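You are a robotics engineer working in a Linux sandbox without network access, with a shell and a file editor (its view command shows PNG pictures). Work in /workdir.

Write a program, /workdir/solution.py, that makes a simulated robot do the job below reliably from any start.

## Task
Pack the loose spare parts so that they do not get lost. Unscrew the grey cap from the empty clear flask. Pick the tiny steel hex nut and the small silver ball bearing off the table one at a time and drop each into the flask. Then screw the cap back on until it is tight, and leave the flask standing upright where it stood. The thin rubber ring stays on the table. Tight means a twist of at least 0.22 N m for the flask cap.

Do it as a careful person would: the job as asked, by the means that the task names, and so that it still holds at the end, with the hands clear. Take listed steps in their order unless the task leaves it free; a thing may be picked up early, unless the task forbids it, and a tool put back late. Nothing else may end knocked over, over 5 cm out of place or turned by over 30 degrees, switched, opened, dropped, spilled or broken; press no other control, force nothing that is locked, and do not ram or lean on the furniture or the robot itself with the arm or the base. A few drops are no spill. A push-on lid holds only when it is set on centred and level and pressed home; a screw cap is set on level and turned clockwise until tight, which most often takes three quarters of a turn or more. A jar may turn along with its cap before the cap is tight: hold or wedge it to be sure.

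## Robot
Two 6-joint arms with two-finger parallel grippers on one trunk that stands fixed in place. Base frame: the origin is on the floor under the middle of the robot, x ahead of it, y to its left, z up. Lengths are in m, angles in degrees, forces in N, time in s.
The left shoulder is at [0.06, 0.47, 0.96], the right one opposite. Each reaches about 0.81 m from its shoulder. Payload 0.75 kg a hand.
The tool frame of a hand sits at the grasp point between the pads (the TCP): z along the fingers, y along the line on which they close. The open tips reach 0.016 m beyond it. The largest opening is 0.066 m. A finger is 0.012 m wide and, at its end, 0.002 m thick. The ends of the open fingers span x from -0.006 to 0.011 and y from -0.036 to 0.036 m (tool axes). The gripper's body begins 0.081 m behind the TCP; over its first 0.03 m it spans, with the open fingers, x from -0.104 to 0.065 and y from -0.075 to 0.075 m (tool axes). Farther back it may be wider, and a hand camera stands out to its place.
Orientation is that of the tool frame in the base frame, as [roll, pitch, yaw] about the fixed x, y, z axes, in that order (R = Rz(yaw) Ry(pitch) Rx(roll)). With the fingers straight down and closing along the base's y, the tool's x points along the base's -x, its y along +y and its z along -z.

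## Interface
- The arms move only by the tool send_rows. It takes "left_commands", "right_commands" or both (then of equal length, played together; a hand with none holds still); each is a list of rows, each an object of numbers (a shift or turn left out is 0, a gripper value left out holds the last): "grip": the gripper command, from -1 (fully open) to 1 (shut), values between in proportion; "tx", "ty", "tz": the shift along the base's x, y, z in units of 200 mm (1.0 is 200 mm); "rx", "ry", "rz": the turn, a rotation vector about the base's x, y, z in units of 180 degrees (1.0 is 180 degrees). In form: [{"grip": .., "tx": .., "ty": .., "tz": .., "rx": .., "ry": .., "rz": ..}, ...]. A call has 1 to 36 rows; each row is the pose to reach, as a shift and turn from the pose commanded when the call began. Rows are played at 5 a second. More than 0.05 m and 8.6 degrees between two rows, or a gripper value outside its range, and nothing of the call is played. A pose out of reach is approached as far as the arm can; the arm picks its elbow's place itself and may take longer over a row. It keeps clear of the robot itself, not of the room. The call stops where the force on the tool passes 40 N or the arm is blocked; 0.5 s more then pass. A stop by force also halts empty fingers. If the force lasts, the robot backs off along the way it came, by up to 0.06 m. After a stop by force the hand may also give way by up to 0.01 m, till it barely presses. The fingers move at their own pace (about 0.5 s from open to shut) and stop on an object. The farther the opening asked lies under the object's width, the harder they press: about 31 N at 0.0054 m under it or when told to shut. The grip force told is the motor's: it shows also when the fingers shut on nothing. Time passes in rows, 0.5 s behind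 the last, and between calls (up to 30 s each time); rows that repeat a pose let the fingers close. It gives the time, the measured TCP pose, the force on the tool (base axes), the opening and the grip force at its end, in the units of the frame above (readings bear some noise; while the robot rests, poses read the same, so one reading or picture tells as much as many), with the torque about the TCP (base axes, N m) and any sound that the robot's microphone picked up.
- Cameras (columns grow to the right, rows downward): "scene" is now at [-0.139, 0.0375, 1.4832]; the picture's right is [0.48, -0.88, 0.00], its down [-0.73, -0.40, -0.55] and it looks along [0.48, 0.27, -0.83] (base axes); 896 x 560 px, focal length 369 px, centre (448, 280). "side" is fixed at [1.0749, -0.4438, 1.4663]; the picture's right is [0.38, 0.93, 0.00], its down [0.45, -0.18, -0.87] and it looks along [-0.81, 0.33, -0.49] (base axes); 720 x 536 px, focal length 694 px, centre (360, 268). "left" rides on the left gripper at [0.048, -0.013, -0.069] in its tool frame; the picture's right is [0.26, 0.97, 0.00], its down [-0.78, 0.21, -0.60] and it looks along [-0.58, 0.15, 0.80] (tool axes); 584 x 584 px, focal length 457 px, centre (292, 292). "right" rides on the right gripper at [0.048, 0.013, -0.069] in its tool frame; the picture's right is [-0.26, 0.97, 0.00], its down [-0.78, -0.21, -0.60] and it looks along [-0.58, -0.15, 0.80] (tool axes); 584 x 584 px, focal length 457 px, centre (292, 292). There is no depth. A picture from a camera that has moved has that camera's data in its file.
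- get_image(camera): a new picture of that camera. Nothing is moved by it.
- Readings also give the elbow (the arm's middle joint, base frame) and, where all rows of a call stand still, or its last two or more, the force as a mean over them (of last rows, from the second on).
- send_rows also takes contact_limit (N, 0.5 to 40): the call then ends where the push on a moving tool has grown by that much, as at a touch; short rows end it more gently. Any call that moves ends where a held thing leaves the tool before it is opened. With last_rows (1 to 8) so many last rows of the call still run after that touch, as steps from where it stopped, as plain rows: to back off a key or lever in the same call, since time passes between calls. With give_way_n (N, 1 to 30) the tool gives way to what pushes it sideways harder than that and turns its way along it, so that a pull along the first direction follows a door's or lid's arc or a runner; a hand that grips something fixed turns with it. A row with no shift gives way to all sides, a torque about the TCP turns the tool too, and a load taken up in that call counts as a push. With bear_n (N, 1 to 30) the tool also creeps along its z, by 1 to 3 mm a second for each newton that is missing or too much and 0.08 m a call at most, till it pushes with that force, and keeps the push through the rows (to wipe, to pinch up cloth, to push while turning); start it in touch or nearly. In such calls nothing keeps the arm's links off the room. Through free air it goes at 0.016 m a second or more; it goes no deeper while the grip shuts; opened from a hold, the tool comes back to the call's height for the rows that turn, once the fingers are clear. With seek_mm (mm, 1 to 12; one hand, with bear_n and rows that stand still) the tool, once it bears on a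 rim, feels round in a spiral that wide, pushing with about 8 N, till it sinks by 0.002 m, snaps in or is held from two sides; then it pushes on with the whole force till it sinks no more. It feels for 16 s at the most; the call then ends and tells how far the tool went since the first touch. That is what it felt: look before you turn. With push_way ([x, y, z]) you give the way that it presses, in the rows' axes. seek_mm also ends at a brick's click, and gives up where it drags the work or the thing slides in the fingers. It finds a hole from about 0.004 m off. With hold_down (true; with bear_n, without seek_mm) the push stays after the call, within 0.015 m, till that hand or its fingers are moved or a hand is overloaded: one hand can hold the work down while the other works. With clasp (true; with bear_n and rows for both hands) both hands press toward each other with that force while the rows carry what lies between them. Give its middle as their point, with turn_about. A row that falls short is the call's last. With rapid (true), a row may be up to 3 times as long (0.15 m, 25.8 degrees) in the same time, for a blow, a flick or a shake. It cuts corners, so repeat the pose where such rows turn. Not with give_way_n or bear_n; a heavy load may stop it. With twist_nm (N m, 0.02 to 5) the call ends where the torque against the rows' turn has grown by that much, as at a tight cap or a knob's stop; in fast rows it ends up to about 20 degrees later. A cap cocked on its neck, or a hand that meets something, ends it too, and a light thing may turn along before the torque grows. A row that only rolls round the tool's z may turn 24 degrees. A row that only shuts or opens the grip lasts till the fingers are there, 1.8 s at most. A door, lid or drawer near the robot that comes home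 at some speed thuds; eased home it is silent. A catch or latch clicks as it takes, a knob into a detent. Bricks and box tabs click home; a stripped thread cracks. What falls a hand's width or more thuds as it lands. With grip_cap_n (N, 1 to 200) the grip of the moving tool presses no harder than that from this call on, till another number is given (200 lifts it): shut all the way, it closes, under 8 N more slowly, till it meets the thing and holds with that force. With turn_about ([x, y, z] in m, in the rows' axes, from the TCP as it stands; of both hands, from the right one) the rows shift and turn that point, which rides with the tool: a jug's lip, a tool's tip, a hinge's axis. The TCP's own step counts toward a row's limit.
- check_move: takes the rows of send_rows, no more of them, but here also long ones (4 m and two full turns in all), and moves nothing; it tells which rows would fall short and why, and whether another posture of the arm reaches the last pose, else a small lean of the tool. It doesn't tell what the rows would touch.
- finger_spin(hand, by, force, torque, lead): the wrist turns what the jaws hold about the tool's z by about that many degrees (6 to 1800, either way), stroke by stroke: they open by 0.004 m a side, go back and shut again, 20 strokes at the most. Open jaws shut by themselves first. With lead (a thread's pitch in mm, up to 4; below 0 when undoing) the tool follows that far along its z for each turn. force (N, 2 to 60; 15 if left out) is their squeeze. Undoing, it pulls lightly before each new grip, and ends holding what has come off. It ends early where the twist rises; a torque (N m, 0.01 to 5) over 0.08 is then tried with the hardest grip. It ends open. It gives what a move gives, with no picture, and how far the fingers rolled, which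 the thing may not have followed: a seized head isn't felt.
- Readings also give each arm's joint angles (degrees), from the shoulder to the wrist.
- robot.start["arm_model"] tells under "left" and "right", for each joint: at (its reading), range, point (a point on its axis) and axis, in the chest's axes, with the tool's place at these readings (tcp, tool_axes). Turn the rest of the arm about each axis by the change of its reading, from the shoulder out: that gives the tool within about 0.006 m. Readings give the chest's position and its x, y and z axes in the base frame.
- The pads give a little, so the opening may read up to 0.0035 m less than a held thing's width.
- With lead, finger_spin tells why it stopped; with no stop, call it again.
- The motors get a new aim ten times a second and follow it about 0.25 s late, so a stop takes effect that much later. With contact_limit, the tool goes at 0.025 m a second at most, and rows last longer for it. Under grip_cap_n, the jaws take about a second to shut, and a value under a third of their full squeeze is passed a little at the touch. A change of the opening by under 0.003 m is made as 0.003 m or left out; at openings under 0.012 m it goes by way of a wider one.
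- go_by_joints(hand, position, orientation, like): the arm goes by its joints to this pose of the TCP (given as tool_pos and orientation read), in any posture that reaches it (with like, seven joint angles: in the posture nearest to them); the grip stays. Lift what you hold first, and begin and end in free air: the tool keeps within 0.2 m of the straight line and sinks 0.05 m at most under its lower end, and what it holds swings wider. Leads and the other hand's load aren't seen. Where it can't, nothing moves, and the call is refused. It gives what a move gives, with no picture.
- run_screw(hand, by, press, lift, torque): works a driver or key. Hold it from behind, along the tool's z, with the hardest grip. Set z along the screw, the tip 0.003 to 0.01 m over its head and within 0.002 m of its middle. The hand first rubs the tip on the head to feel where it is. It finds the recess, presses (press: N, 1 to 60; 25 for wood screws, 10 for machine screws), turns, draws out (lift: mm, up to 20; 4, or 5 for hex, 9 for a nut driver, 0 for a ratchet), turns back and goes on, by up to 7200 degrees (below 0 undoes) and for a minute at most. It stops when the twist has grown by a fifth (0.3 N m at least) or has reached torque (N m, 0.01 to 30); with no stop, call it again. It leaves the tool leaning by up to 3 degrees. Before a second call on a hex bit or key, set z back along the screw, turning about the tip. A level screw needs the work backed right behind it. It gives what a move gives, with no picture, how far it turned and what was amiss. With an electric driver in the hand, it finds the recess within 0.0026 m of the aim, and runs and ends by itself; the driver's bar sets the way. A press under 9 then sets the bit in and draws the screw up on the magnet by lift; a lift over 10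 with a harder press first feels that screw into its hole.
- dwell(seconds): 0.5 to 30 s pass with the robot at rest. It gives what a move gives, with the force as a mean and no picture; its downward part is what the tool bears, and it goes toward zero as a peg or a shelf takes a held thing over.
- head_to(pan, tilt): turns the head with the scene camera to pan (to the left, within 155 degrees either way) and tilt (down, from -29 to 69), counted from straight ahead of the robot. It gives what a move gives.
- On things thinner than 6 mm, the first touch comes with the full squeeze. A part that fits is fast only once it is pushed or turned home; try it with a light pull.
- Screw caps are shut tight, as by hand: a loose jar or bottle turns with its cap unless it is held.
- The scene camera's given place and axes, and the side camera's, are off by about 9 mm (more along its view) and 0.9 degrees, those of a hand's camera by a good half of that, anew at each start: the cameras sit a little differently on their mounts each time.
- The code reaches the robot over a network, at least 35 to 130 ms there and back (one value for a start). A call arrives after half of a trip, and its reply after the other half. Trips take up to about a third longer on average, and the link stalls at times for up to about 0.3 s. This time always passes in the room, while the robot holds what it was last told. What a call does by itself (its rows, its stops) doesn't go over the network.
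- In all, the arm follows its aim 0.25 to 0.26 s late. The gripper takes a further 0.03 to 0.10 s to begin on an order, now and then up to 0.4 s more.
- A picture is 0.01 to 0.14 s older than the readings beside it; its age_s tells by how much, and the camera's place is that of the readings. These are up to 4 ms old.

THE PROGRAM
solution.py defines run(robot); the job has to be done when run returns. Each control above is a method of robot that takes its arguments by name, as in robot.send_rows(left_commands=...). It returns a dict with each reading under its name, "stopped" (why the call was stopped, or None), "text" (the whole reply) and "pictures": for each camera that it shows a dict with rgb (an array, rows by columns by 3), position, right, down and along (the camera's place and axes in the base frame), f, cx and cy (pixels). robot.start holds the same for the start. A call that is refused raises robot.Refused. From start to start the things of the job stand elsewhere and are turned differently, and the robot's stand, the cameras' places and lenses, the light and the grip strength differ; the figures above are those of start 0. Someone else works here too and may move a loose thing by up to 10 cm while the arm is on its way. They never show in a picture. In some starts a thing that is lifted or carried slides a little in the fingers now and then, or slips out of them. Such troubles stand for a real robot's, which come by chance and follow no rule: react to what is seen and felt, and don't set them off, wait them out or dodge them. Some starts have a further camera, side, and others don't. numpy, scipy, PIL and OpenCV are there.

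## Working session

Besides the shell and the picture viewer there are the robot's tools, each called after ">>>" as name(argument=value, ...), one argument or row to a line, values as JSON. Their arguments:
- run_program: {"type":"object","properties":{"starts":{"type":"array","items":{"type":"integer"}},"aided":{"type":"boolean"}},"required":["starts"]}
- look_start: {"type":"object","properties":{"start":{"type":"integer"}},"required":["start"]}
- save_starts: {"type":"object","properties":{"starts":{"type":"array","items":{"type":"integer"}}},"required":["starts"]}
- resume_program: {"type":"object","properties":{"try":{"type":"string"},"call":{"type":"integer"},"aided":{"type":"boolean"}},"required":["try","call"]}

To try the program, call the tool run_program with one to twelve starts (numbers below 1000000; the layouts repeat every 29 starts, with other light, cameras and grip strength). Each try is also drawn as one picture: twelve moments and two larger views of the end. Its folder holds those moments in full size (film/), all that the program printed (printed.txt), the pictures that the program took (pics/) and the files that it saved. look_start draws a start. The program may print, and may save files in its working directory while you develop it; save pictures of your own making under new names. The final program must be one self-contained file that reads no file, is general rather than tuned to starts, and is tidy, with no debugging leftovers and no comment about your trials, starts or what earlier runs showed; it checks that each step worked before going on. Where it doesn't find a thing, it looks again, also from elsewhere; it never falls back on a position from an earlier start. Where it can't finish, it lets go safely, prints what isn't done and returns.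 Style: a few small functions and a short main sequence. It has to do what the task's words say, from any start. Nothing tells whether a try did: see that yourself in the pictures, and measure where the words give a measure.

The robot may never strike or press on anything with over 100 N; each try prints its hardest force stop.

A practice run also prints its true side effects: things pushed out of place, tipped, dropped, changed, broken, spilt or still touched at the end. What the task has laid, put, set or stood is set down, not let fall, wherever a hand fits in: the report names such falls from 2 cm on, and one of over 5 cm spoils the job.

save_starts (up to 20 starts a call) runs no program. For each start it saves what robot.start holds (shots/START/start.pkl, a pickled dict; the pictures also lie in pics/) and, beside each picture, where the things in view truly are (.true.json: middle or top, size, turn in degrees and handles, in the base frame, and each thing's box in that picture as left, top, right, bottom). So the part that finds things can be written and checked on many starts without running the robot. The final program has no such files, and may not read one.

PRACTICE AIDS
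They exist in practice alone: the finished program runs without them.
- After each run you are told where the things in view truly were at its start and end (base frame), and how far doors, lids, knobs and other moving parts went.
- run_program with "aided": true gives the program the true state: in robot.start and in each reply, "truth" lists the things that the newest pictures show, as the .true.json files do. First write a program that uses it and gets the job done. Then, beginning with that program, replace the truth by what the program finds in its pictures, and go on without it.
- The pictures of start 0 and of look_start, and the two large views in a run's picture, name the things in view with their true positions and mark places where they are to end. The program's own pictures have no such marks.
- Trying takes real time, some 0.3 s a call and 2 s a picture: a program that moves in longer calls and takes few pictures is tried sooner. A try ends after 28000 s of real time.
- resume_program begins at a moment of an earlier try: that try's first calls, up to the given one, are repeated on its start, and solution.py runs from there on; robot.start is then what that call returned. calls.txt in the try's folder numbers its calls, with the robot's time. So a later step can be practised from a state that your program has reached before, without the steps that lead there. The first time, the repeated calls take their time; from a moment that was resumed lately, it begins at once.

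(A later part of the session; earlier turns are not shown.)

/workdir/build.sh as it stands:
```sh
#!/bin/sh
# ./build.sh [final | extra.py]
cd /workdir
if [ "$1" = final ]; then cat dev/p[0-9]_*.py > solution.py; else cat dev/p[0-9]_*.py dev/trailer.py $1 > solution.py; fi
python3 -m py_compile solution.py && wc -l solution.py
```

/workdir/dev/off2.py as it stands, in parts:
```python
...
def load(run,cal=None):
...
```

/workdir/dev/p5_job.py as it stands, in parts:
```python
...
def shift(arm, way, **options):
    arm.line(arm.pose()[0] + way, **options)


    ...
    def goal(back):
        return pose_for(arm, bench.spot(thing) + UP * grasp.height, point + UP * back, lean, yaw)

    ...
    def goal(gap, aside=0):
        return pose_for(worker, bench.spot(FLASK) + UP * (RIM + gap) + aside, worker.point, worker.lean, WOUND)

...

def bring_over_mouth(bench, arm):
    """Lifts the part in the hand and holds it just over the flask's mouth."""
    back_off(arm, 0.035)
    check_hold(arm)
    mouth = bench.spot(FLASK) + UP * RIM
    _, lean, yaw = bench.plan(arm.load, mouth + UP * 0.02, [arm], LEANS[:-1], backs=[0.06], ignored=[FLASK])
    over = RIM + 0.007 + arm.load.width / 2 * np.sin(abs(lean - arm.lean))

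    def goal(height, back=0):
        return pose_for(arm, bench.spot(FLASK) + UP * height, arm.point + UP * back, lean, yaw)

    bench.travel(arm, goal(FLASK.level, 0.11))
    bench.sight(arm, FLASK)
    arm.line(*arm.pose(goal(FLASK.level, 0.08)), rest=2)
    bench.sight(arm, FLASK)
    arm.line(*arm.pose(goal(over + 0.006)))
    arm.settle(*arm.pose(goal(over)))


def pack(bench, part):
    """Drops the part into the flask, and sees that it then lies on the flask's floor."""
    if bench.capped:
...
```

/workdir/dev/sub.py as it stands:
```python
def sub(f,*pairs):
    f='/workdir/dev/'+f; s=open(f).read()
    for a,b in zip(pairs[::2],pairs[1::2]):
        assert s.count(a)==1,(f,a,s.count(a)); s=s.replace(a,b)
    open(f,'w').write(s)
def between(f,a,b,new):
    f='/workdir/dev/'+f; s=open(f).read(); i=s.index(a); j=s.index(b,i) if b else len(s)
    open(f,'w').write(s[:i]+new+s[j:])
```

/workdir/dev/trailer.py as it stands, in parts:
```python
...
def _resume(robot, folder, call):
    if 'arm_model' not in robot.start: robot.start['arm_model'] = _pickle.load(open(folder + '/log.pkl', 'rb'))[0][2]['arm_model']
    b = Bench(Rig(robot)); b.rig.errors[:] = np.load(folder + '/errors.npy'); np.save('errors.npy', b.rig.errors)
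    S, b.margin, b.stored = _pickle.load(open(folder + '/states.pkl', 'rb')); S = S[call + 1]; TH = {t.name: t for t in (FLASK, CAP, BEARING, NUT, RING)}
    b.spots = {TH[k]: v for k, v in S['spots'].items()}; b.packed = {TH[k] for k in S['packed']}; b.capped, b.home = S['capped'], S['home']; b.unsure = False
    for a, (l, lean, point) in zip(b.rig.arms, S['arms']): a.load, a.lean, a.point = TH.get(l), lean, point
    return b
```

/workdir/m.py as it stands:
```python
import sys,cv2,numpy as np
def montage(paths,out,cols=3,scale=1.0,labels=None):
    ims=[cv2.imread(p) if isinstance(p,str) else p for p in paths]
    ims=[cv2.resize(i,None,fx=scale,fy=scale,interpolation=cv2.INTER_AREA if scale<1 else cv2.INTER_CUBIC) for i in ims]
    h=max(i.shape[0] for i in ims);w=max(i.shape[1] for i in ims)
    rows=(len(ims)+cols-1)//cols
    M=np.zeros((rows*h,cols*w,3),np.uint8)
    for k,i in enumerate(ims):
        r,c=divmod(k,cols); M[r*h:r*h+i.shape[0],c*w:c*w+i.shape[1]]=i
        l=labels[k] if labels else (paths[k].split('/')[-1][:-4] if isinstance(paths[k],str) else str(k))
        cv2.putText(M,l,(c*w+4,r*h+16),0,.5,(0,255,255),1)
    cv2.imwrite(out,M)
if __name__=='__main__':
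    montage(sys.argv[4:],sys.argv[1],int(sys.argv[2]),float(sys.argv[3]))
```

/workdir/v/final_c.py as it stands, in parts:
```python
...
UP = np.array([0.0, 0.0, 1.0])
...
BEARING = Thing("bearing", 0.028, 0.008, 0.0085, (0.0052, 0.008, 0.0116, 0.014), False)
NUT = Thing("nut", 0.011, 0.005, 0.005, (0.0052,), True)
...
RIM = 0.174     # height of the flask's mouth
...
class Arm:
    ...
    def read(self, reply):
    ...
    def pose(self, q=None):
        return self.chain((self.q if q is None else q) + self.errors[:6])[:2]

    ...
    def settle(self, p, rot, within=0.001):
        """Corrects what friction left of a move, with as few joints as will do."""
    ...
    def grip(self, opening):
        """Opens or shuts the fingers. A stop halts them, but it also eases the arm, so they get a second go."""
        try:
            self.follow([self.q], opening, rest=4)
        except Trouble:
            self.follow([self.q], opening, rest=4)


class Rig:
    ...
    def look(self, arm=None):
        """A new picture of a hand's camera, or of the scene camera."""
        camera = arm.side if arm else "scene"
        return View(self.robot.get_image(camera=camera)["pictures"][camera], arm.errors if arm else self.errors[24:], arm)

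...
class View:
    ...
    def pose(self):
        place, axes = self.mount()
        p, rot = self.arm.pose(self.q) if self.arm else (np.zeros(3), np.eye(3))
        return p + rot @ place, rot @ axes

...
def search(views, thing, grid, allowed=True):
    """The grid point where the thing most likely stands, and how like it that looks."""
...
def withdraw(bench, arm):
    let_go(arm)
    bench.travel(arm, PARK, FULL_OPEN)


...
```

>>> resume_program(
  try="runs/053_start8704",
  call=123,
  aided=true,
)

```text
start 8704: the program ran to its end; ended at 240 s after 4 calls; force stops 0; side effects: none; picture: runs/058_start8704/film.png
truly, at the start (base frame, m): water flask middle [0.263, 0.017, 0.887], turned 155.0 degrees; small ball bearing middle [0.278, 0.235, 0.804], turned 87.0 degrees; steel nut middle [0.35, -0.153, 0.802], turned -85.0 degrees; flask cap middle [0.263, 0.017, 0.959], turned 155.0 degrees; o-ring middle [0.53, -0.167, 0.801], turned -90.0 degrees
truly, at the end (base frame, m): water flask middle [0.289, 0.062, 0.887], turned 163.0 degrees; small ball bearing middle [0.294, 0.066, 0.808], turned -130.0 degrees; steel nut middle [0.283, 0.049, 0.806], turned 28.0 degrees; flask cap middle [0.426, 0.19, 0.818], turned -22.0 degrees; o-ring middle [0.53, -0.167, 0.801], turned -90.0 degrees
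```

>>> resume_program(
  try="runs/053_start8704",
  call=123,
  aided=true,
)

```text
start 8704: the program ran to its end; ended at 242 s after 5 calls; force stops 0; side effects: none; picture: runs/059_start8704/film.png
truly, at the start (base frame, m): water flask middle [0.263, 0.017, 0.887], turned 155.0 degrees; small ball bearing middle [0.278, 0.235, 0.804], turned 87.0 degrees; steel nut middle [0.35, -0.153, 0.802], turned -85.0 degrees; flask cap middle [0.263, 0.017, 0.959], turned 155.0 degrees; o-ring middle [0.53, -0.167, 0.801], turned -90.0 degrees
truly, at the end (base frame, m): water flask middle [0.29, 0.063, 0.887], turned 162.0 degrees; small ball bearing middle [0.292, 0.065, 0.811], turned -139.0 degrees; steel nut middle [0.285, 0.049, 0.806], turned 40.0 degrees; flask cap middle [0.426, 0.19, 0.818], turned -22.0 degrees; o-ring middle [0.53, -0.167, 0.801], turned -90.0 degrees
```

>>> resume_program(
  try="runs/053_start8704",
  call=123,
  aided=true,
)

```text
start 8704: the program ran to its end; ended at 242 s after 5 calls; force stops 0; side effects: none; picture: runs/060_start8704/film.png
truly, at the start (base frame, m): water flask middle [0.263, 0.017, 0.887], turned 155.0 degrees; small ball bearing middle [0.278, 0.235, 0.804], turned 87.0 degrees; steel nut middle [0.35, -0.153, 0.802], turned -85.0 degrees; flask cap middle [0.263, 0.017, 0.959], turned 155.0 degrees; o-ring middle [0.53, -0.167, 0.801], turned -90.0 degrees
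truly, at the end (base frame, m): water flask middle [0.29, 0.063, 0.887], turned 163.0 degrees; small ball bearing middle [0.284, 0.06, 0.812], turned -127.0 degrees; steel nut middle [0.286, 0.058, 0.806], turned 12.0 degrees; flask cap middle [0.426, 0.19, 0.818], turned -22.0 degrees; o-ring middle [0.53, -0.167, 0.801], turned -90.0 degrees
```

>>> resume_program(
  try="runs/053_start8704",
  call=123,
  aided=true,
)

```text
start 8704: the program ran to its end; ended at 242 s after 5 calls; force stops 0; side effects: none; picture: runs/061_start8704/film.png
truly, at the start (base frame, m): water flask middle [0.263, 0.017, 0.887], turned 155.0 degrees; small ball bearing middle [0.278, 0.235, 0.804], turned 87.0 degrees; steel nut middle [0.35, -0.153, 0.802], turned -85.0 degrees; flask cap middle [0.263, 0.017, 0.959], turned 155.0 degrees; o-ring middle [0.53, -0.167, 0.801], turned -90.0 degrees
truly, at the end (base frame, m): water flask middle [0.29, 0.064, 0.887], turned 162.0 degrees; small ball bearing middle [0.29, 0.062, 0.812], turned -61.0 degrees; steel nut middle [0.283, 0.067, 0.806], turned 78.0 degrees; flask cap middle [0.426, 0.19, 0.818], turned -22.0 degrees; o-ring middle [0.53, -0.167, 0.801], turned -90.0 degrees
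```

>>> resume_program(
  try="runs/053_start8704",
  call=123,
  aided=true,
)

```text
start 8704: the program ran to its end; ended at 242 s after 5 calls; force stops 0; side effects: none; picture: runs/062_start8704/film.png
truly, at the start (base frame, m): water flask middle [0.263, 0.017, 0.887], turned 155.0 degrees; small ball bearing middle [0.278, 0.235, 0.804], turned 87.0 degrees; steel nut middle [0.35, -0.153, 0.802], turned -85.0 degrees; flask cap middle [0.263, 0.017, 0.959], turned 155.0 degrees; o-ring middle [0.53, -0.167, 0.801], turned -90.0 degrees
truly, at the end (base frame, m): water flask middle [0.289, 0.063, 0.887], turned 162.0 degrees; small ball bearing middle [0.291, 0.064, 0.811], turned 61.0 degrees; steel nut middle [0.302, 0.064, 0.806], turned 69.0 degrees; flask cap middle [0.426, 0.19, 0.818], turned -22.0 degrees; o-ring middle [0.53, -0.167, 0.801], turned -90.0 degrees
```

>>> resume_program(
  try="runs/053_start8704",
  call=123,
  aided=true,
)

```text
start 8704: the program ran to its end; ended at 242 s after 5 calls; force stops 0; side effects: none; picture: runs/063_start8704/film.png
truly, at the start (base frame, m): water flask middle [0.263, 0.017, 0.887], turned 155.0 degrees; small ball bearing middle [0.278, 0.235, 0.804], turned 87.0 degrees; steel nut middle [0.35, -0.153, 0.802], turned -85.0 degrees; flask cap middle [0.263, 0.017, 0.959], turned 155.0 degrees; o-ring middle [0.53, -0.167, 0.801], turned -90.0 degrees
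truly, at the end (base frame, m): water flask middle [0.29, 0.063, 0.887], turned 162.0 degrees; small ball bearing middle [0.288, 0.058, 0.811], turned -109.0 degrees; steel nut middle [0.286, 0.049, 0.806], turned 38.0 degrees; flask cap middle [0.426, 0.19, 0.818], turned -22.0 degrees; o-ring middle [0.53, -0.167, 0.801], turned -90.0 degrees
```

```bash
cd /workdir && cat drops.txt
```

```text
0 (0, 0, 0) from [0.289, 0.061, 0.982] flask [0.289, 0.062, 0.887] tilt 0 nut [0.283, 0.049, 0.806] bearing [0.294, 0.066, 0.808]
1 (0, 0, 3) from [0.289, 0.061, 0.982] flask [0.29, 0.063, 0.887] tilt 0 nut [0.285, 0.049, 0.806] bearing [0.292, 0.065, 0.811]
2 (0, 0, 6) from [0.289, 0.061, 0.985] flask [0.29, 0.063, 0.887] tilt 0 nut [0.286, 0.058, 0.806] bearing [0.284, 0.06, 0.812]
3 (0, 0, 9) from [0.289, 0.061, 0.988] flask [0.29, 0.064, 0.887] tilt 0 nut [0.283, 0.067, 0.806] bearing [0.29, 0.062, 0.812]
4 (0, 0, 12) from [0.289, 0.061, 0.991] flask [0.289, 0.063, 0.887] tilt 0 nut [0.302, 0.064, 0.806] bearing [0.291, 0.064, 0.811]
5 (0, 0, 15) from [0.289, 0.061, 0.993] flask [0.29, 0.063, 0.887] tilt 0 nut [0.286, 0.049, 0.806] bearing [0.288, 0.058, 0.811]
```

```bash
cd /workdir && cat > dev/t43.py <<'E'
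import glob,pickle,re,numpy as np
np.set_printoptions(precision=1,suppress=True,linewidth=200)
R=[]
for f in sorted(glob.glob('runs/0[123]*_start*/log.pkl')):
    try: L=pickle.load(open(f,'rb'))
    except Exception: continue
    T={}; pre=None
    for n,k,o in L:
        now={t['name']:t for t in o.get('truth',[])}; T.update(now)
        if 'water flask' in now and 'small ball bearing' in now and 'steel nut' in T:
            nu,fl,be=(np.array(T[x]['centre']) for x in('steel nut','water flask','small ball bearing'))
            if be[2]>.9 and nu[2]<.82 and np.hypot(*(nu-fl)[:2])<.024: pre=(np.hypot(*(nu-fl)[:2])*1e3,T['steel nut']['tilt'],fl,T['water flask']['yaw'],T['small ball bearing']['tilt'])
            elif pre and be[2]<.83 and np.hypot(*(be-fl)[:2])<.024:
                R.append((*pre[:2],np.hypot(*(fl-pre[2])[:2])*1e3,abs((T['water flask']['yaw']-pre[3]+180)%360-180),pre[4])); break
R=np.array(R); print(len(R))
for flat in 1,0:
    for lo,hi in (0,3),(3,6),(6,9),(9,12),(12,20):
        m=((R[:,1]<20)==flat)&(R[:,0]>=lo)&(R[:,0]<hi)
        if m.any(): print('flat' if flat else 'edge',lo,hi,m.sum(),'moved',np.sort(R[m,2])[::-1][:9],'mean %.1f'%R[m,2].mean(),'yaw max',R[m,3].max())
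E
python3 dev/t43.py
```

```text
81
flat 0 3 22 moved [2.8 2.  1.4 1.4 1.  1.  1.  1.  1. ] mean 0.9 yaw max 2.0
flat 3 6 5 moved [5.1 1.  0.  0.  0. ] mean 1.2 yaw max 1.0
flat 6 9 7 moved [2.2 1.4 1.4 1.4 1.  0.  0. ] mean 1.1 yaw max 1.0
flat 9 12 6 moved [1. 1. 1. 0. 0. 0.] mean 0.5 yaw max 1.0
flat 12 20 6 moved [2.8 1.4 1.4 1.  1.  0. ] mean 1.3 yaw max 4.0
edge 0 3 2 moved [2.2 0. ] mean 1.1 yaw max 3.0
edge 3 6 9 moved [7.3 3.2 1.  0.  0.  0.  0.  0.  0. ] mean 1.3 yaw max 1.0
edge 6 9 5 moved [2.2 1.  0.  0.  0. ] mean 0.6 yaw max 1.0
edge 9 12 8 moved [2.2 1.4 1.  1.  1.  1.  0.  0. ] mean 1.0 yaw max 1.0
edge 12 20 11 moved [3.6 3.2 2.  1.  0.  0.  0.  0.  0. ] mean 0.9 yaw max 2.0
```

```bash
cd /workdir && python3 - <<'E'
exec(open('dev/sub.py').read())
sub('p5_job.py','''def bring_over_mouth(bench, arm):
    """Lifts the part in the hand and holds it just over the flask's mouth."""''','''def drop_in(bench, arm):
    """Lifts the part in the hand and lets it go just over the flask's mouth."""''',
'''    over = RIM + 0.007 + arm.load.width / 2 * np.sin(abs(lean - arm.lean))
''','''    over = RIM + {NUT: 0.013, BEARING: 0.007}[arm.load] + arm.load.width / 2 * np.sin(abs(lean - arm.lean))
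''',
'''    arm.settle(*arm.pose(goal(over)))
''','''    arm.settle(*arm.pose(goal(over)))
    arm.grip(arm.width + 0.011)   # fingers that open wide could catch in the mouth
    with contextlib.suppress(Trouble):
        shift(arm, UP * 0.02)
''',
'        bring_over_mouth(bench, arm)\n','        drop_in(bench, arm)\n')
E
./build.sh; cat sum.sh
```

```text
1096 solution.py
#!/bin/sh
for r in runs/$1_start*; do printf "%s: " ${r#runs/}; grep -E "TROUBLE|SHORT|change |STOP|  tight|set_down|Error|Traceback" $r/log.txt | grep -vE "torque grew|as was asked|STOP" | sed 's/the commanded pose.*//; s/(the readings.*//; s/tight.*tw/tw/; s/ q7.*//; s/!! TROUBLE/!!/; s/set_down/sd/; s/change/ch/; s/was stopped in//; s/the force on the tool passed its limit at//' | cut -c1-110 | tr '\n' ';' | sed 's/  */ /g'; echo; done
```

>>> run_program(
  starts=[8702,8704,8703,8710,5810,5823],
  aided=true,
)

```text
start 8702: the program ran to its end; ended at 384 s after 194 calls; force stops 0; side effects: none; picture: runs/064_start8702/film.png
truly, at the start (base frame, m): water flask middle [0.486, 0.02, 0.887], turned -140.0 degrees; small ball bearing middle [0.422, 0.181, 0.804], turned -90.0 degrees; steel nut middle [0.616, -0.118, 0.802], turned 68.0 degrees; flask cap middle [0.486, 0.02, 0.959], turned -140.0 degrees
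truly, at the end (base frame, m): water flask middle [0.483, 0.023, 0.887], turned -140.0 degrees; small ball bearing middle [0.478, 0.022, 0.811], turned 28.0 degrees; steel nut middle [0.488, 0.017, 0.806], turned -69.0 degrees
The job is done.

start 8704: the program ran to its end; ended at 370 s after 193 calls; force stops 0; side effects: none; picture: runs/064_start8704/film.png
truly, at the start (base frame, m): water flask middle [0.263, 0.017, 0.887], turned 155.0 degrees; small ball bearing middle [0.278, 0.235, 0.804], turned 87.0 degrees; steel nut middle [0.35, -0.153, 0.802], turned -85.0 degrees; flask cap middle [0.263, 0.017, 0.959], turned 155.0 degrees; o-ring middle [0.53, -0.167, 0.801], turned -90.0 degrees
truly, at the end (base frame, m): water flask middle [0.261, 0.013, 0.887], turned 163.0 degrees; small ball bearing middle [0.262, 0.017, 0.811], turned -122.0 degrees; steel nut middle [0.269, 0.001, 0.806], turned -74.0 degrees
The job is done.

start 8703: the program ran to its end; ended at 372 s after 198 calls; force stops 0; side effects: none; picture: runs/064_start8703/film.png
truly, at the start (base frame, m): water flask middle [0.305, 0.009, 0.887], turned 33.0 degrees; small ball bearing middle [0.321, 0.111, 0.804], turned -81.0 degrees; steel nut middle [0.419, -0.213, 0.802], turned 40.0 degrees; flask cap middle [0.305, 0.009, 0.959], turned 33.0 degrees; o-ring middle [0.486, -0.25, 0.801], turned -90.0 degrees
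truly, at the end (base frame, m): water flask middle [0.304, 0.013, 0.887], turned 32.0 degrees; small ball bearing middle [0.308, 0.01, 0.811], turned 116.0 degrees; steel nut middle [0.303, 0.028, 0.807], turned 117.0 degrees
The job is done.

start 8710: the program ran to its end; ended at 532 s after 268 calls; force stops 0; side effects: none; picture: runs/064_start8710/film.png
truly, at the start (base frame, m): water flask middle [0.31, -0.063, 0.887], turned -122.0 degrees; small ball bearing middle [0.349, 0.003, 0.804], turned 69.0 degrees; steel nut middle [0.401, -0.087, 0.802], turned 178.0 degrees; flask cap middle [0.31, -0.063, 0.959], turned -122.0 degrees; o-ring middle [0.486, -0.3, 0.801], turned -90.0 degrees
truly, at the end (base frame, m): water flask middle [0.311, -0.061, 0.887], turned -123.0 degrees; small ball bearing middle [0.315, -0.056, 0.808], turned 75.0 degrees; steel nut middle [0.304, -0.074, 0.809], turned -117.0 degrees; flask cap middle [0.311, -0.061, 0.96], turned -68.0 degrees
the nut is not where it was; looking again
The job is done.

start 5810: the program ran to its end; ended at 687 s after 340 calls; force stops 0; side effects: none; picture: runs/064_start5810/film.png
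truly, at the start (base frame, m): water flask middle [0.31, -0.063, 0.887], turned -122.0 degrees; small ball bearing middle [0.349, 0.003, 0.804], turned 69.0 degrees; steel nut middle [0.401, -0.087, 0.802], turned 178.0 degrees; flask cap middle [0.31, -0.063, 0.959], turned -122.0 degrees; o-ring middle [0.486, -0.3, 0.801], turned -90.0 degrees
truly, at the end (base frame, m): water flask middle [0.309, -0.063, 0.887], turned -123.0 degrees; small ball bearing middle [0.315, -0.063, 0.808], turned 137.0 degrees; steel nut middle [0.297, -0.07, 0.806], turned -138.0 degrees; o-ring middle [0.486, -0.3, 0.801], turned -90.0 degrees; flask cap middle [0.309, -0.063, 0.96], turned -53.0 degrees
the nut is not in the left hand; looking again
the nut is not in the left hand; looking again
The job is done.

start 5823: the program ran to its end; ended at 492 s after 264 calls; force stops 0; side effects: none; picture: runs/064_start5823/film.png
truly, at the start (base frame, m): water flask middle [0.502, 0.016, 0.887], turned -96.0 degrees; small ball bearing middle [0.478, 0.133, 0.804], turned 59.0 degrees; steel nut middle [0.636, -0.138, 0.802], turned 136.0 degrees; flask cap middle [0.502, 0.016, 0.959], turned -96.0 degrees
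truly, at the end (base frame, m): water flask middle [0.5, 0.01, 0.887], turned -98.0 degrees; small ball bearing middle [0.501, 0.007, 0.811], turned 32.0 degrees; steel nut middle [0.494, 0.0, 0.806], turned 113.0 degrees
the nut is not where it was; looking again
The job is done.
```

```bash
cd /workdir && cat > dev/x10.py <<'E'

def _MAIN(robot):
    b = _resume(robot, '/workdir/runs/064_start8702', 112)
    arm = b.rig.arms[0]; arm.load = NUT; b.rig.arms[1].load = None
    arm.grip(arm.width + 0.011); shift(arm, UP * 0.02); withdraw(b, arm); b.rig.look()
E
./build.sh dev/x10.py; grep -n -A22 "==pack nut" runs/064_start5810/log.txt | grep -vE "search|line|==|^--" | cut -d- -f2- | cut -c1-110 | head -60
```

```text
1101 solution.py
84 station left [ 0.335 -0.15   0.8  ]
86   pin l flask [ 0.3329 -0.1551  0.8001] 0.54 off [-1.1 -3.1  0.1] tilt 0
88   pin l flask [ 0.3324 -0.1545  0.8003] 0.63 off [-1.6 -2.5  0.3] tilt 0
88   settle [ 0.4  0.3 -1.4]
90   grip 0.051 l [ 0.3331 -0.156   0.8923] w 0.0509 F [-5.7 14.7  4.5] tw 0.04 q7 -1
91   grip 0.045 l [ 0.3335 -0.156   0.8922] w 0.0451 F [-1.5  8.   5.3] tw 0.07 q7 -1
92   grip 0.000 l [ 0.333  -0.1563  0.8921] w 0.0438 F [-4.2 12.9  4.9] tw 0.12 q7 -1
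93   grip 0.066 l [ 0.3329 -0.1565  0.892 ] w 0.0659 F [-3.1  7.4  4.6] tw 0.05 q7 -2
96 plan nut left [ 40. -30.]
98   pin l nut [ 0.3996 -0.0849  0.8025] 0.58 off [-1.4  2.1  2.5] tilt 0
98   askew 30
98 plan nut left [40. -0.]
100   pin l nut [ 0.4021 -0.089   0.7998] 0.46 off [ 1.1 -2.  -0.2] tilt 0
101   settle [-0.5 -0.4  0.8]
103   grip 0.014 l [ 0.4069 -0.0864  0.8203] w 0.0141 F [-4.9  9.9  9.6] tw -0.04 q7 -3
154 station left [ 0.335 -0.155  0.8  ]
156   pin l flask [ 0.3317 -0.1553  0.8001] 0.50 off [-1.3 -2.3  0.1] tilt 0
158   pin l flask [ 0.3315 -0.1549  0.8004] 0.64 off [-1.5 -1.9  0.4] tilt 0
160   settle [-0.8  0.5 -1.5]
162   grip 0.051 l [ 0.3316 -0.1547  0.8889] w 0.0509 F [-4.1 11.   5.1] tw 0.05 q7 -1
163   grip 0.045 l [ 0.3317 -0.1549  0.8889] w 0.0451 F [-5.1 11.6  5.3] tw 0.09 q7 -1
164   grip 0.000 l [ 0.3319 -0.155   0.8889] w 0.0442 F [-3.8 11.3  5.5] tw 0.05 q7 -1
165   grip 0.066 l [ 0.3318 -0.1552  0.8887] w 0.0659 F [-2.7  6.3  4.8] tw -0.02 q7 -1
168 plan nut left [30.  0.]
170   pin l nut [ 0.4054 -0.0811  0.7994] 0.56 off [ 0.4 -1.1 -0.6] tilt 0
170   askew -4
170 plan nut left [30. -4.]
172   pin l nut [ 0.4054 -0.0812  0.7997] 0.49 off [ 0.4 -1.2 -0.3] tilt 0
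172   settle [-0.8 -0.1 -2. ]
174   grip 0.014 l [ 0.4113 -0.0811  0.8212] w 0.0141 F [-10.5  17.1   7.6] tw 0.09 q7 -9
225 station left [ 0.335 -0.155  0.8  ]
226   SHORT out of reach, approached as far as the arm can: row 16 (row 16: the arm can't take that pose from 
228   pin l flask [ 0.3308 -0.155   0.7997] 0.50 off [-1.2 -2.  -0.3] tilt 0
230   pin l flask [ 0.3312 -0.1551  0.8003] 0.61 off [-0.8 -2.1  0.3] tilt 0
230   settle [ 0.6 -0.5  1.2]
232   grip 0.051 l [ 0.3318 -0.1565  0.8912] w 0.0509 F [-3.5 10.9  5.2] tw 0.05 q7 -1
233   grip 0.045 l [ 0.3321 -0.1567  0.8908] w 0.0451 F [-2.1  8.5  4.6] tw 0.07 q7 -2
234   grip 0.000 l [ 0.3321 -0.1568  0.8908] w 0.0442 F [-0.7  8.3  4.4] tw 0.15 q7 -2
235   grip 0.066 l [ 0.331  -0.157   0.8907] w 0.0659 F [-3.2  6.8  4.3] tw -0.02 q7 -2
238 plan nut left [30.  0.]
240   pin l nut [ 0.4    -0.0732  0.8011] 0.57 off [-0.   0.8  1.1] tilt 0
240   askew -0
240 plan nut left [30. -0.]
242   pin l nut [ 0.4    -0.0737  0.8005] 0.48 off [-0.   0.3  0.5] tilt 0
242   settle [-0.3 -0.4 -1.1]
```

>>> resume_program(
  try="runs/053_start8702",
  call=233,
  aided=true,
)

```text
start 8702: the program ran to its end; ended at 449 s after 6 calls; force stops 0; side effects: water flask was pushed out of place; picture: runs/065_start8702/film.png
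truly, at the start (base frame, m): water flask middle [0.486, 0.02, 0.887], turned -140.0 degrees; small ball bearing middle [0.422, 0.181, 0.804], turned -90.0 degrees; steel nut middle [0.616, -0.118, 0.802], turned 68.0 degrees; flask cap middle [0.486, 0.02, 0.959], turned -140.0 degrees
truly, at the end (base frame, m): water flask middle [0.355, -0.116, 0.887], turned -157.0 degrees; small ball bearing middle [0.422, 0.181, 0.804], turned -90.0 degrees; steel nut middle [0.363, -0.108, 0.809], turned -111.0 degrees; flask cap middle [0.445, -0.246, 0.818], turned -22.0 degrees
```

```bash
cd /workdir && python3 - <<'E'
import glob,re,numpy as np
np.set_printoptions(precision=1,suppress=True,linewidth=200)
R=[]
for f in sorted(glob.glob('/workdir/runs/0[236]*_start*/log.txt')):
    if int(f.split('/')[-2][:3])<22: continue
    L=open(f).read().split('\n')
    for i,l in enumerate(L):
        if 'grip 0.014' in l and 'grip 0.008' in ''.join(L[i+1:i+4]):
            pl=[x for x in L[max(0,i-12):i] if 'plan nut' in x]; pin=[x for x in L[max(0,i-12):i] if 'pin' in x and 'nut' in x]
            if not pl: continue
            lean=float(re.search(r'\[ *([\d.-]+)',pl[-1]).group(1)); ln=[x for x in L[i-3:i] if 'line' in x][-1]
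            err=np.array(re.search(r'\[(.*?)\]',ln).group(1).split(),float); z=float(re.findall(r'\[(.*?)\]',l)[0].split()[2])
            m=re.search(r'off \[(.*?)\] tilt (\d+)',pin[-1]); off=np.array(m.group(1).split(),float) if m else np.zeros(3)*np.nan
            w=[x for x in L[i:i+6] if 'grip 0.000' in x]; w=float(re.search(r' w ([\d.]+)',w[0]).group(1)) if w else -1
            miss=any('not in the' in x for x in L[i:i+7]); slip=any('not in the' in x for x in L[i+7:i+22]) and not miss
            R.append((lean,miss,slip,w*1e3,err[2],off[2],(z-.8)*1e3,np.hypot(*(err+off)[:2])))
            if miss: print(f.split('/')[-2],'lean',lean,'w',w,'line err',err,'pin off',off,'tilt',m and m.group(2),'z',z)
R=np.array(R,float)
for lean in np.unique(R[:,0]):
    m=R[:,0]==lean; print(lean,m.sum(),'miss',R[m,1].sum(),'slip',R[m,2].sum(),'line z',np.percentile(R[m,4],[0,50,100]),'tcp z',np.percentile(R[m,6],[0,50,100]))
E
grep -B3 -A4 "grip 0.014" runs/064_start5810/log.txt | cut -c1-110
```

```text
025_start57 lean 50.0 w 0.0 line err [ 5.  -0.3  7.2] pin off [-3.1 -8.3 -1.9] tilt 0 z 0.8186
025_start57 lean 50.0 w 0.0 line err [ 5.4 -1.7  6.8] pin off [-3.7 -8.4 -1.7] tilt 0 z 0.8183
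025_start57 lean 50.0 w 0.0 line err [ 5.3 -1.7  7.1] pin off [-3.7 -8.5 -1.6] tilt 0 z 0.8185
028_start13 lean 50.0 w 0.0 line err [ 4.8 -2.5  5.9] pin off [ 5.4  9.2 -4.7] tilt 0 z 0.8146
028_start2 lean 50.0 w 0.0 line err [3.  0.7 5.4] pin off [ 0.   9.5 -2.9] tilt 0 z 0.8158
028_start2 lean 50.0 w 0.0 line err [ 5.  -1.4  5.4] pin off [-0.1 10.5 -3. ] tilt 0 z 0.8158
028_start9 lean 40.0 w 0.0 line err [-0.4  0.4  3.5] pin off [0.3 2.6 5.4] tilt 90 z 0.8199
031_start21 lean 50.0 w 0.0 line err [0.4 0.4 0.6] pin off [-15.5  -2.3   5.4] tilt 0 z 0.8201
064_start5810 lean 40.0 w 0.0 line err [ 1.3 -1.4  6.3] pin off [ 1.1 -2.  -0.2] tilt 0 z 0.8203
064_start5810 lean 30.0 w 0.0 line err [ 2.4 -1.8  6.2] pin off [ 0.4 -1.2 -0.3] tilt 0 z 0.8212
0.0 47 miss 0.0 slip 0.0 line z [1.  2.6 4.8] tcp z [12.5 15.5 19.6]
10.0 31 miss 0.0 slip 0.0 line z [0.5 2.8 5.9] tcp z [12.9 17.7 20.4]
20.0 20 miss 0.0 slip 0.0 line z [-2.2  4.3  6.6] tcp z [13.9 18.9 22.7]
30.0 23 miss 1.0 slip 0.0 line z [1.3 4.  6.2] tcp z [13.7 18.3 21.2]
40.0 21 miss 2.0 slip 0.0 line z [ 1.5  3.7 10. ] tcp z [14.  17.3 21.7]
50.0 13 miss 7.0 slip 1.0 line z [0.6 5.4 7.2] tcp z [13.5 18.  20.1]
100   pin l nut [ 0.4021 -0.089   0.7998] 0.46 off [ 1.1 -2.  -0.2] tilt 0
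101   settle [-0.5 -0.4  0.8]
102   line [ 1.3 -1.4  6.3] l [ 0.4023 -0.0884  0.8204] w 0.0298 F [-14.   21.2  11.2] tw 0.01 q7 -3
103   grip 0.014 l [ 0.4069 -0.0864  0.8203] w 0.0141 F [-4.9  9.9  9.6] tw -0.04 q7 -3
104   grip 0.008 l [ 0.4083 -0.0858  0.8205] w 0.0083 F [-6.  15.2  9.1] tw -0.00 q7 -3
105   grip 0.000 l [ 0.408  -0.0863  0.8205] w 0.0000 F [-4.5  9.5  8.7] tw 0.11 q7 -4
105 !! TROUBLE the nut is not in the left hand
105 ==recover
--
172   pin l nut [ 0.4054 -0.0812  0.7997] 0.49 off [ 0.4 -1.2 -0.3] tilt 0
172   settle [-0.8 -0.1 -2. ]
173   line [ 2.4 -1.8  6.2] l [ 0.4077 -0.0828  0.8208] w 0.0298 F [-13.9  21.5   8.2] tw -0.06 q7 -8
174   grip 0.014 l [ 0.4113 -0.0811  0.8212] w 0.0141 F [-10.5  17.1   7.6] tw 0.09 q7 -9
175   grip 0.008 l [ 0.4122 -0.0811  0.8209] w 0.0083 F [-6.7 14.   9. ] tw -0.05 q7 -9
176   grip 0.000 l [ 0.4136 -0.0803  0.8208] w 0.0000 F [-10.5  20.9   6.1] tw -0.04 q7 -9
176 !! TROUBLE the nut is not in the left hand
176 ==recover
--
242   pin l nut [ 0.4    -0.0737  0.8005] 0.48 off [-0.   0.3  0.5] tilt 0
242   settle [-0.3 -0.4 -1.1]
243   line [-0.8 -1.1  5.7] l [ 0.3991 -0.0745  0.821 ] w 0.0298 F [-12.9  19.6   7.4] tw 0.02 q7 -2
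244   grip 0.014 l [ 0.4015 -0.0743  0.8207] w 0.0141 F [-10.8  19.9   5.6] tw -0.06 q7 -2
245   grip 0.008 l [ 0.4017 -0.0746  0.8208] w 0.0099 F [-5.8  8.9  6.9] tw 0.09 q7 -2
246   grip 0.000 l [ 0.4018 -0.075   0.8206] w 0.0093 F [-8.3 16.1  3.6] tw -0.05 q7 -2
247   line [-0.7 -0.5 -3.8] l [ 0.3917 -0.0604  0.847 ] w 0.0093 F [ 11.3 -18.   -5.7] tw -0.03 q7 -2
247 plan nut left [50.  0.]
```

```bash
cd /workdir && ./build.sh final && cp solution.py v/final_d.py && diff v/final_c.py solution.py
```

```text
1021 solution.py
919,920c919,920
< def bring_over_mouth(bench, arm):
<     """Lifts the part in the hand and holds it just over the flask's mouth."""
---
> def drop_in(bench, arm):
>     """Lifts the part in the hand and lets it go just over the flask's mouth."""
925c925
<     over = RIM + 0.007 + arm.load.width / 2 * np.sin(abs(lean - arm.lean))
---
>     over = RIM + {NUT: 0.013, BEARING: 0.007}[arm.load] + arm.load.width / 2 * np.sin(abs(lean - arm.lean))
935a936,938
>     arm.grip(arm.width + 0.011)   # fingers that open wide could catch in the mouth
>     with contextlib.suppress(Trouble):
>         shift(arm, UP * 0.02)
947c950
<         bring_over_mouth(bench, arm)
---
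>         drop_in(bench, arm)
```

>>> run_program(
  starts=[8712,8713,8714,8715,8716,8717,8718,8719,8720,8721,8722,8723],
)

```text
start 8712: the program ran to its end; ended at 367 s after 193 calls; force stops 0; side effects: none; picture: runs/066_start8712/film.png
truly, at the start (base frame, m): water flask middle [0.359, 0.021, 0.887], turned -39.0 degrees; small ball bearing middle [0.362, 0.115, 0.804], turned -179.0 degrees; steel nut middle [0.53, -0.064, 0.802], turned -168.0 degrees; flask cap middle [0.359, 0.021, 0.959], turned -39.0 degrees; o-ring middle [0.53, -0.149, 0.801], turned -90.0 degrees
truly, at the end (base frame, m): water flask middle [0.356, 0.026, 0.887], turned -42.0 degrees; small ball bearing middle [0.355, 0.029, 0.811], turned -44.0 degrees; steel nut middle [0.363, 0.038, 0.806], turned 98.0 degrees
The job is done.

start 8713: the program ran to its end; ended at 366 s after 194 calls; force stops 0; side effects: none; picture: runs/066_start8713/film.png
truly, at the start (base frame, m): water flask middle [0.265, -0.089, 0.887], turned -106.0 degrees; small ball bearing middle [0.245, 0.017, 0.804], turned -169.0 degrees; steel nut middle [0.294, -0.206, 0.802], turned -83.0 degrees; flask cap middle [0.265, -0.089, 0.959], turned -106.0 degrees; o-ring middle [0.466, -0.3, 0.801], turned -90.0 degrees
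truly, at the end (base frame, m): water flask middle [0.261, -0.079, 0.887], turned -101.0 degrees; small ball bearing middle [0.255, -0.08, 0.808], turned 170.0 degrees; steel nut middle [0.271, -0.07, 0.809], turned -29.0 degrees; o-ring middle [0.466, -0.3, 0.801], turned -90.0 degrees; flask cap middle [0.261, -0.079, 0.96], turned -49.0 degrees
The job is done.

start 8714: the program ran to its end; ended at 598 s after 311 calls; force stops 1, the hardest at 40 N; side effects: none; picture: runs/066_start8714/film.png
truly, at the start (base frame, m): water flask middle [0.411, 0.133, 0.887], turned -49.0 degrees; small ball bearing middle [0.463, 0.239, 0.804], turned 30.0 degrees; steel nut middle [0.501, -0.045, 0.802], turned -42.0 degrees; flask cap middle [0.411, 0.133, 0.959], turned -49.0 degrees
truly, at the end (base frame, m): water flask middle [0.406, 0.127, 0.887], turned -49.0 degrees; small ball bearing middle [0.406, 0.128, 0.808], turned -137.0 degrees; steel nut middle [0.391, 0.119, 0.809], turned -60.0 degrees; flask cap middle [0.406, 0.127, 0.96], turned 0.0 degrees
the nut is not where it was; looking again
the right arm was stopped in row 4 (right hand): the force on the tool passed its limit at 40 N (the readings are from after the stop); the commanded pose is now the measured one; looking again
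The job is done.

start 8715: the program ran to its end; ended at 473 s after 251 calls; force stops 1, the hardest at 40 N; side effects: none; picture: runs/066_start8715/film.png
truly, at the start (base frame, m): water flask middle [0.327, 0.024, 0.887], turned -91.0 degrees; small ball bearing middle [0.468, 0.178, 0.804], turned 152.0 degrees; steel nut middle [0.53, -0.155, 0.802], turned 16.0 degrees; flask cap middle [0.327, 0.024, 0.959], turned -91.0 degrees
truly, at the end (base frame, m): water flask middle [0.327, 0.022, 0.887], turned -90.0 degrees; small ball bearing middle [0.324, 0.026, 0.811], turned 145.0 degrees; steel nut middle [0.319, 0.01, 0.806], turned -53.0 degrees
the bearing is not where it was; looking again
The job is done.

start 8716: the program ran to its end; ended at 407 s after 210 calls; force stops 0; side effects: none; picture: runs/066_start8716/film.png
truly, at the start (base frame, m): water flask middle [0.337, -0.004, 0.887], turned 73.0 degrees; small ball bearing middle [0.293, 0.073, 0.804], turned 23.0 degrees; steel nut middle [0.432, -0.116, 0.802], turned 178.0 degrees; flask cap middle [0.337, -0.004, 0.959], turned 73.0 degrees
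truly, at the end (base frame, m): water flask middle [0.338, -0.001, 0.887], turned 74.0 degrees; small ball bearing middle [0.341, -0.005, 0.81], turned -178.0 degrees; steel nut middle [0.335, 0.013, 0.807], turned 53.0 degrees
The job is done.

start 8717: the program ran to its end; ended at 382 s after 197 calls; force stops 1, the hardest at 40 N; side effects: none; picture: runs/066_start8717/film.png
truly, at the start (base frame, m): water flask middle [0.41, -0.027, 0.887], turned -108.0 degrees; small ball bearing middle [0.334, 0.208, 0.804], turned 121.0 degrees; steel nut middle [0.466, -0.155, 0.802], turned -172.0 degrees; flask cap middle [0.41, -0.027, 0.959], turned -108.0 degrees
truly, at the end (base frame, m): water flask middle [0.406, -0.022, 0.887], turned -108.0 degrees; small ball bearing middle [0.408, -0.019, 0.812], turned -52.0 degrees; steel nut middle [0.411, -0.025, 0.806], turned -171.0 degrees
The job is done.

start 8718: the program ran to its end; ended at 465 s after 248 calls; force stops 0; side effects: none; picture: runs/066_start8718/film.png
truly, at the start (base frame, m): water flask middle [0.301, 0.095, 0.887], turned 97.0 degrees; small ball bearing middle [0.371, 0.252, 0.804], turned -81.0 degrees; steel nut middle [0.555, -0.065, 0.802], turned -135.0 degrees; flask cap middle [0.301, 0.095, 0.959], turned 97.0 degrees
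truly, at the end (base frame, m): water flask middle [0.297, 0.093, 0.887], turned 98.0 degrees; small ball bearing middle [0.3, 0.098, 0.808], turned -96.0 degrees; steel nut middle [0.292, 0.079, 0.806], turned -57.0 degrees; flask cap middle [0.297, 0.093, 0.96], turned 158.0 degrees
the nut is not where it was; looking again
The job is done.

start 8719: the program ran to its end; ended at 366 s after 189 calls; force stops 0; side effects: none; picture: runs/066_start8719/film.png
truly, at the start (base frame, m): water flask middle [0.45, 0.058, 0.887], turned -100.0 degrees; small ball bearing middle [0.365, 0.184, 0.804], turned 26.0 degrees; steel nut middle [0.615, -0.08, 0.802], turned 154.0 degrees; flask cap middle [0.45, 0.058, 0.959], turned -100.0 degrees
truly, at the end (base frame, m): water flask middle [0.445, 0.062, 0.887], turned -100.0 degrees; small ball bearing middle [0.443, 0.068, 0.81], turned 22.0 degrees; steel nut middle [0.439, 0.049, 0.806], turned 96.0 degrees
The job is done.

start 8720: the program ran to its end; ended at 466 s after 251 calls; force stops 0; side effects: none; picture: runs/066_start8720/film.png
truly, at the start (base frame, m): water flask middle [0.515, -0.11, 0.887], turned 36.0 degrees; small ball bearing middle [0.431, 0.052, 0.804], turned -3.0 degrees; steel nut middle [0.637, -0.153, 0.802], turned 29.0 degrees; flask cap middle [0.515, -0.11, 0.959], turned 36.0 degrees
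truly, at the end (base frame, m): water flask middle [0.514, -0.108, 0.887], turned 39.0 degrees; small ball bearing middle [0.511, -0.104, 0.815], turned 23.0 degrees; steel nut middle [0.508, -0.107, 0.809], turned 60.0 degrees
the nut is not where it was; looking again
The job is done.

start 8721: the program ran to its end; ended at 400 s after 205 calls; force stops 0; side effects: none; picture: runs/066_start8721/film.png
truly, at the start (base frame, m): water flask middle [0.468, 0.218, 0.887], turned 92.0 degrees; small ball bearing middle [0.393, 0.247, 0.804], turned 93.0 degrees; steel nut middle [0.569, -0.063, 0.802], turned -114.0 degrees; flask cap middle [0.468, 0.218, 0.959], turned 92.0 degrees
truly, at the end (base frame, m): water flask middle [0.464, 0.22, 0.887], turned 88.0 degrees; small ball bearing middle [0.464, 0.214, 0.811], turned -48.0 degrees; steel nut middle [0.471, 0.228, 0.806], turned 75.0 degrees; flask cap middle [0.464, 0.22, 0.96], turned 151.0 degrees
The job is done.

start 8722: the program ran to its end; ended at 389 s after 192 calls; force stops 0; side effects: none; picture: runs/066_start8722/film.png
truly, at the start (base frame, m): water flask middle [0.521, 0.021, 0.887], turned 97.0 degrees; small ball bearing middle [0.525, 0.117, 0.804], turned -31.0 degrees; steel nut middle [0.551, -0.283, 0.802], turned -94.0 degrees; flask cap middle [0.521, 0.021, 0.959], turned 97.0 degrees
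truly, at the end (base frame, m): water flask middle [0.522, 0.02, 0.887], turned 97.0 degrees; small ball bearing middle [0.519, 0.024, 0.811], turned 154.0 degrees; steel nut middle [0.511, 0.016, 0.806], turned 44.0 degrees
The job is done.

start 8723: the program ran to its end; ended at 379 s after 196 calls; force stops 0; side effects: none; picture: runs/066_start8723/film.png
truly, at the start (base frame, m): water flask middle [0.502, 0.016, 0.887], turned -96.0 degrees; small ball bearing middle [0.478, 0.133, 0.804], turned 59.0 degrees; steel nut middle [0.636, -0.138, 0.802], turned 136.0 degrees; flask cap middle [0.502, 0.016, 0.959], turned -96.0 degrees
truly, at the end (base frame, m): water flask middle [0.504, 0.015, 0.887], turned -93.0 degrees; small ball bearing middle [0.508, 0.02, 0.818], turned -140.0 degrees; steel nut middle [0.514, 0.007, 0.806], turned -79.0 degrees
The job is done.
```

```bash
cd /workdir && cat > ends.py <<'E'
import sys,glob,cv2,os
from m import montage
ims=[];lab=[]
for r in sorted(glob.glob('runs/%s_start*'%sys.argv[1])):
    f=max(glob.glob(r+'/pics/*.png'),key=lambda p:int(os.path.basename(p).split('_')[0])); ims.append(cv2.imread(f)[::-1,::-1].copy()); lab.append(r.split('start')[1])
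montage(ims,'chk.png',6,.42,lab)
E
python3 ends.py 066; grep -v -E "send_rows$|get_image$" runs/066_start871[457]/calls.txt | cut -c1-200; for s in 8714; do ls runs/066_start$s/pics/*.png | xargs -n1 basename | sort -n | sed -n 22,200p | tr '\n' ' ' | sed 's/.png//g'; done
```

```text
runs/066_start8714/calls.txt:5 10.4 s head_to
runs/066_start8714/calls.txt:94 203.9 s head_to
runs/066_start8714/calls.txt:157 319.6 s head_to
runs/066_start8715/calls.txt:5 10.6 s head_to
runs/066_start8715/calls.txt:119 240.1 s head_to
runs/066_start8717/calls.txt:5 12.6 s head_to
051_right 054_right 056_right 058_right 063_right 065_right 079_left 081_left 105_scene 107_right 109_right 118_scene 120_left 122_left 124_left 127_left 129_left 131_left 133_left 136_left 138_left 140_left 143_right 146_right 148_right 150_right 152_right 154_right 157_right 159_right 161_right 163_right 165_scene 167_right 169_right 187_scene 189_left 191_left 193_left 195_left 197_left 200_left 202_left 204_left 206_left 208_left 211_right 213_right 216_right 218_right 220_right 222_right 224_right 226_right 229_right 231_right 233_scene 235_right 237_right 246_right 248_right 256_scene 257_scene 259_left 261_left 272_left 274_left 282_scene 284_right 286_right 292_left 294_left 305_left 306_left 308_left 309_left 318_left 320_left 348_right 
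```

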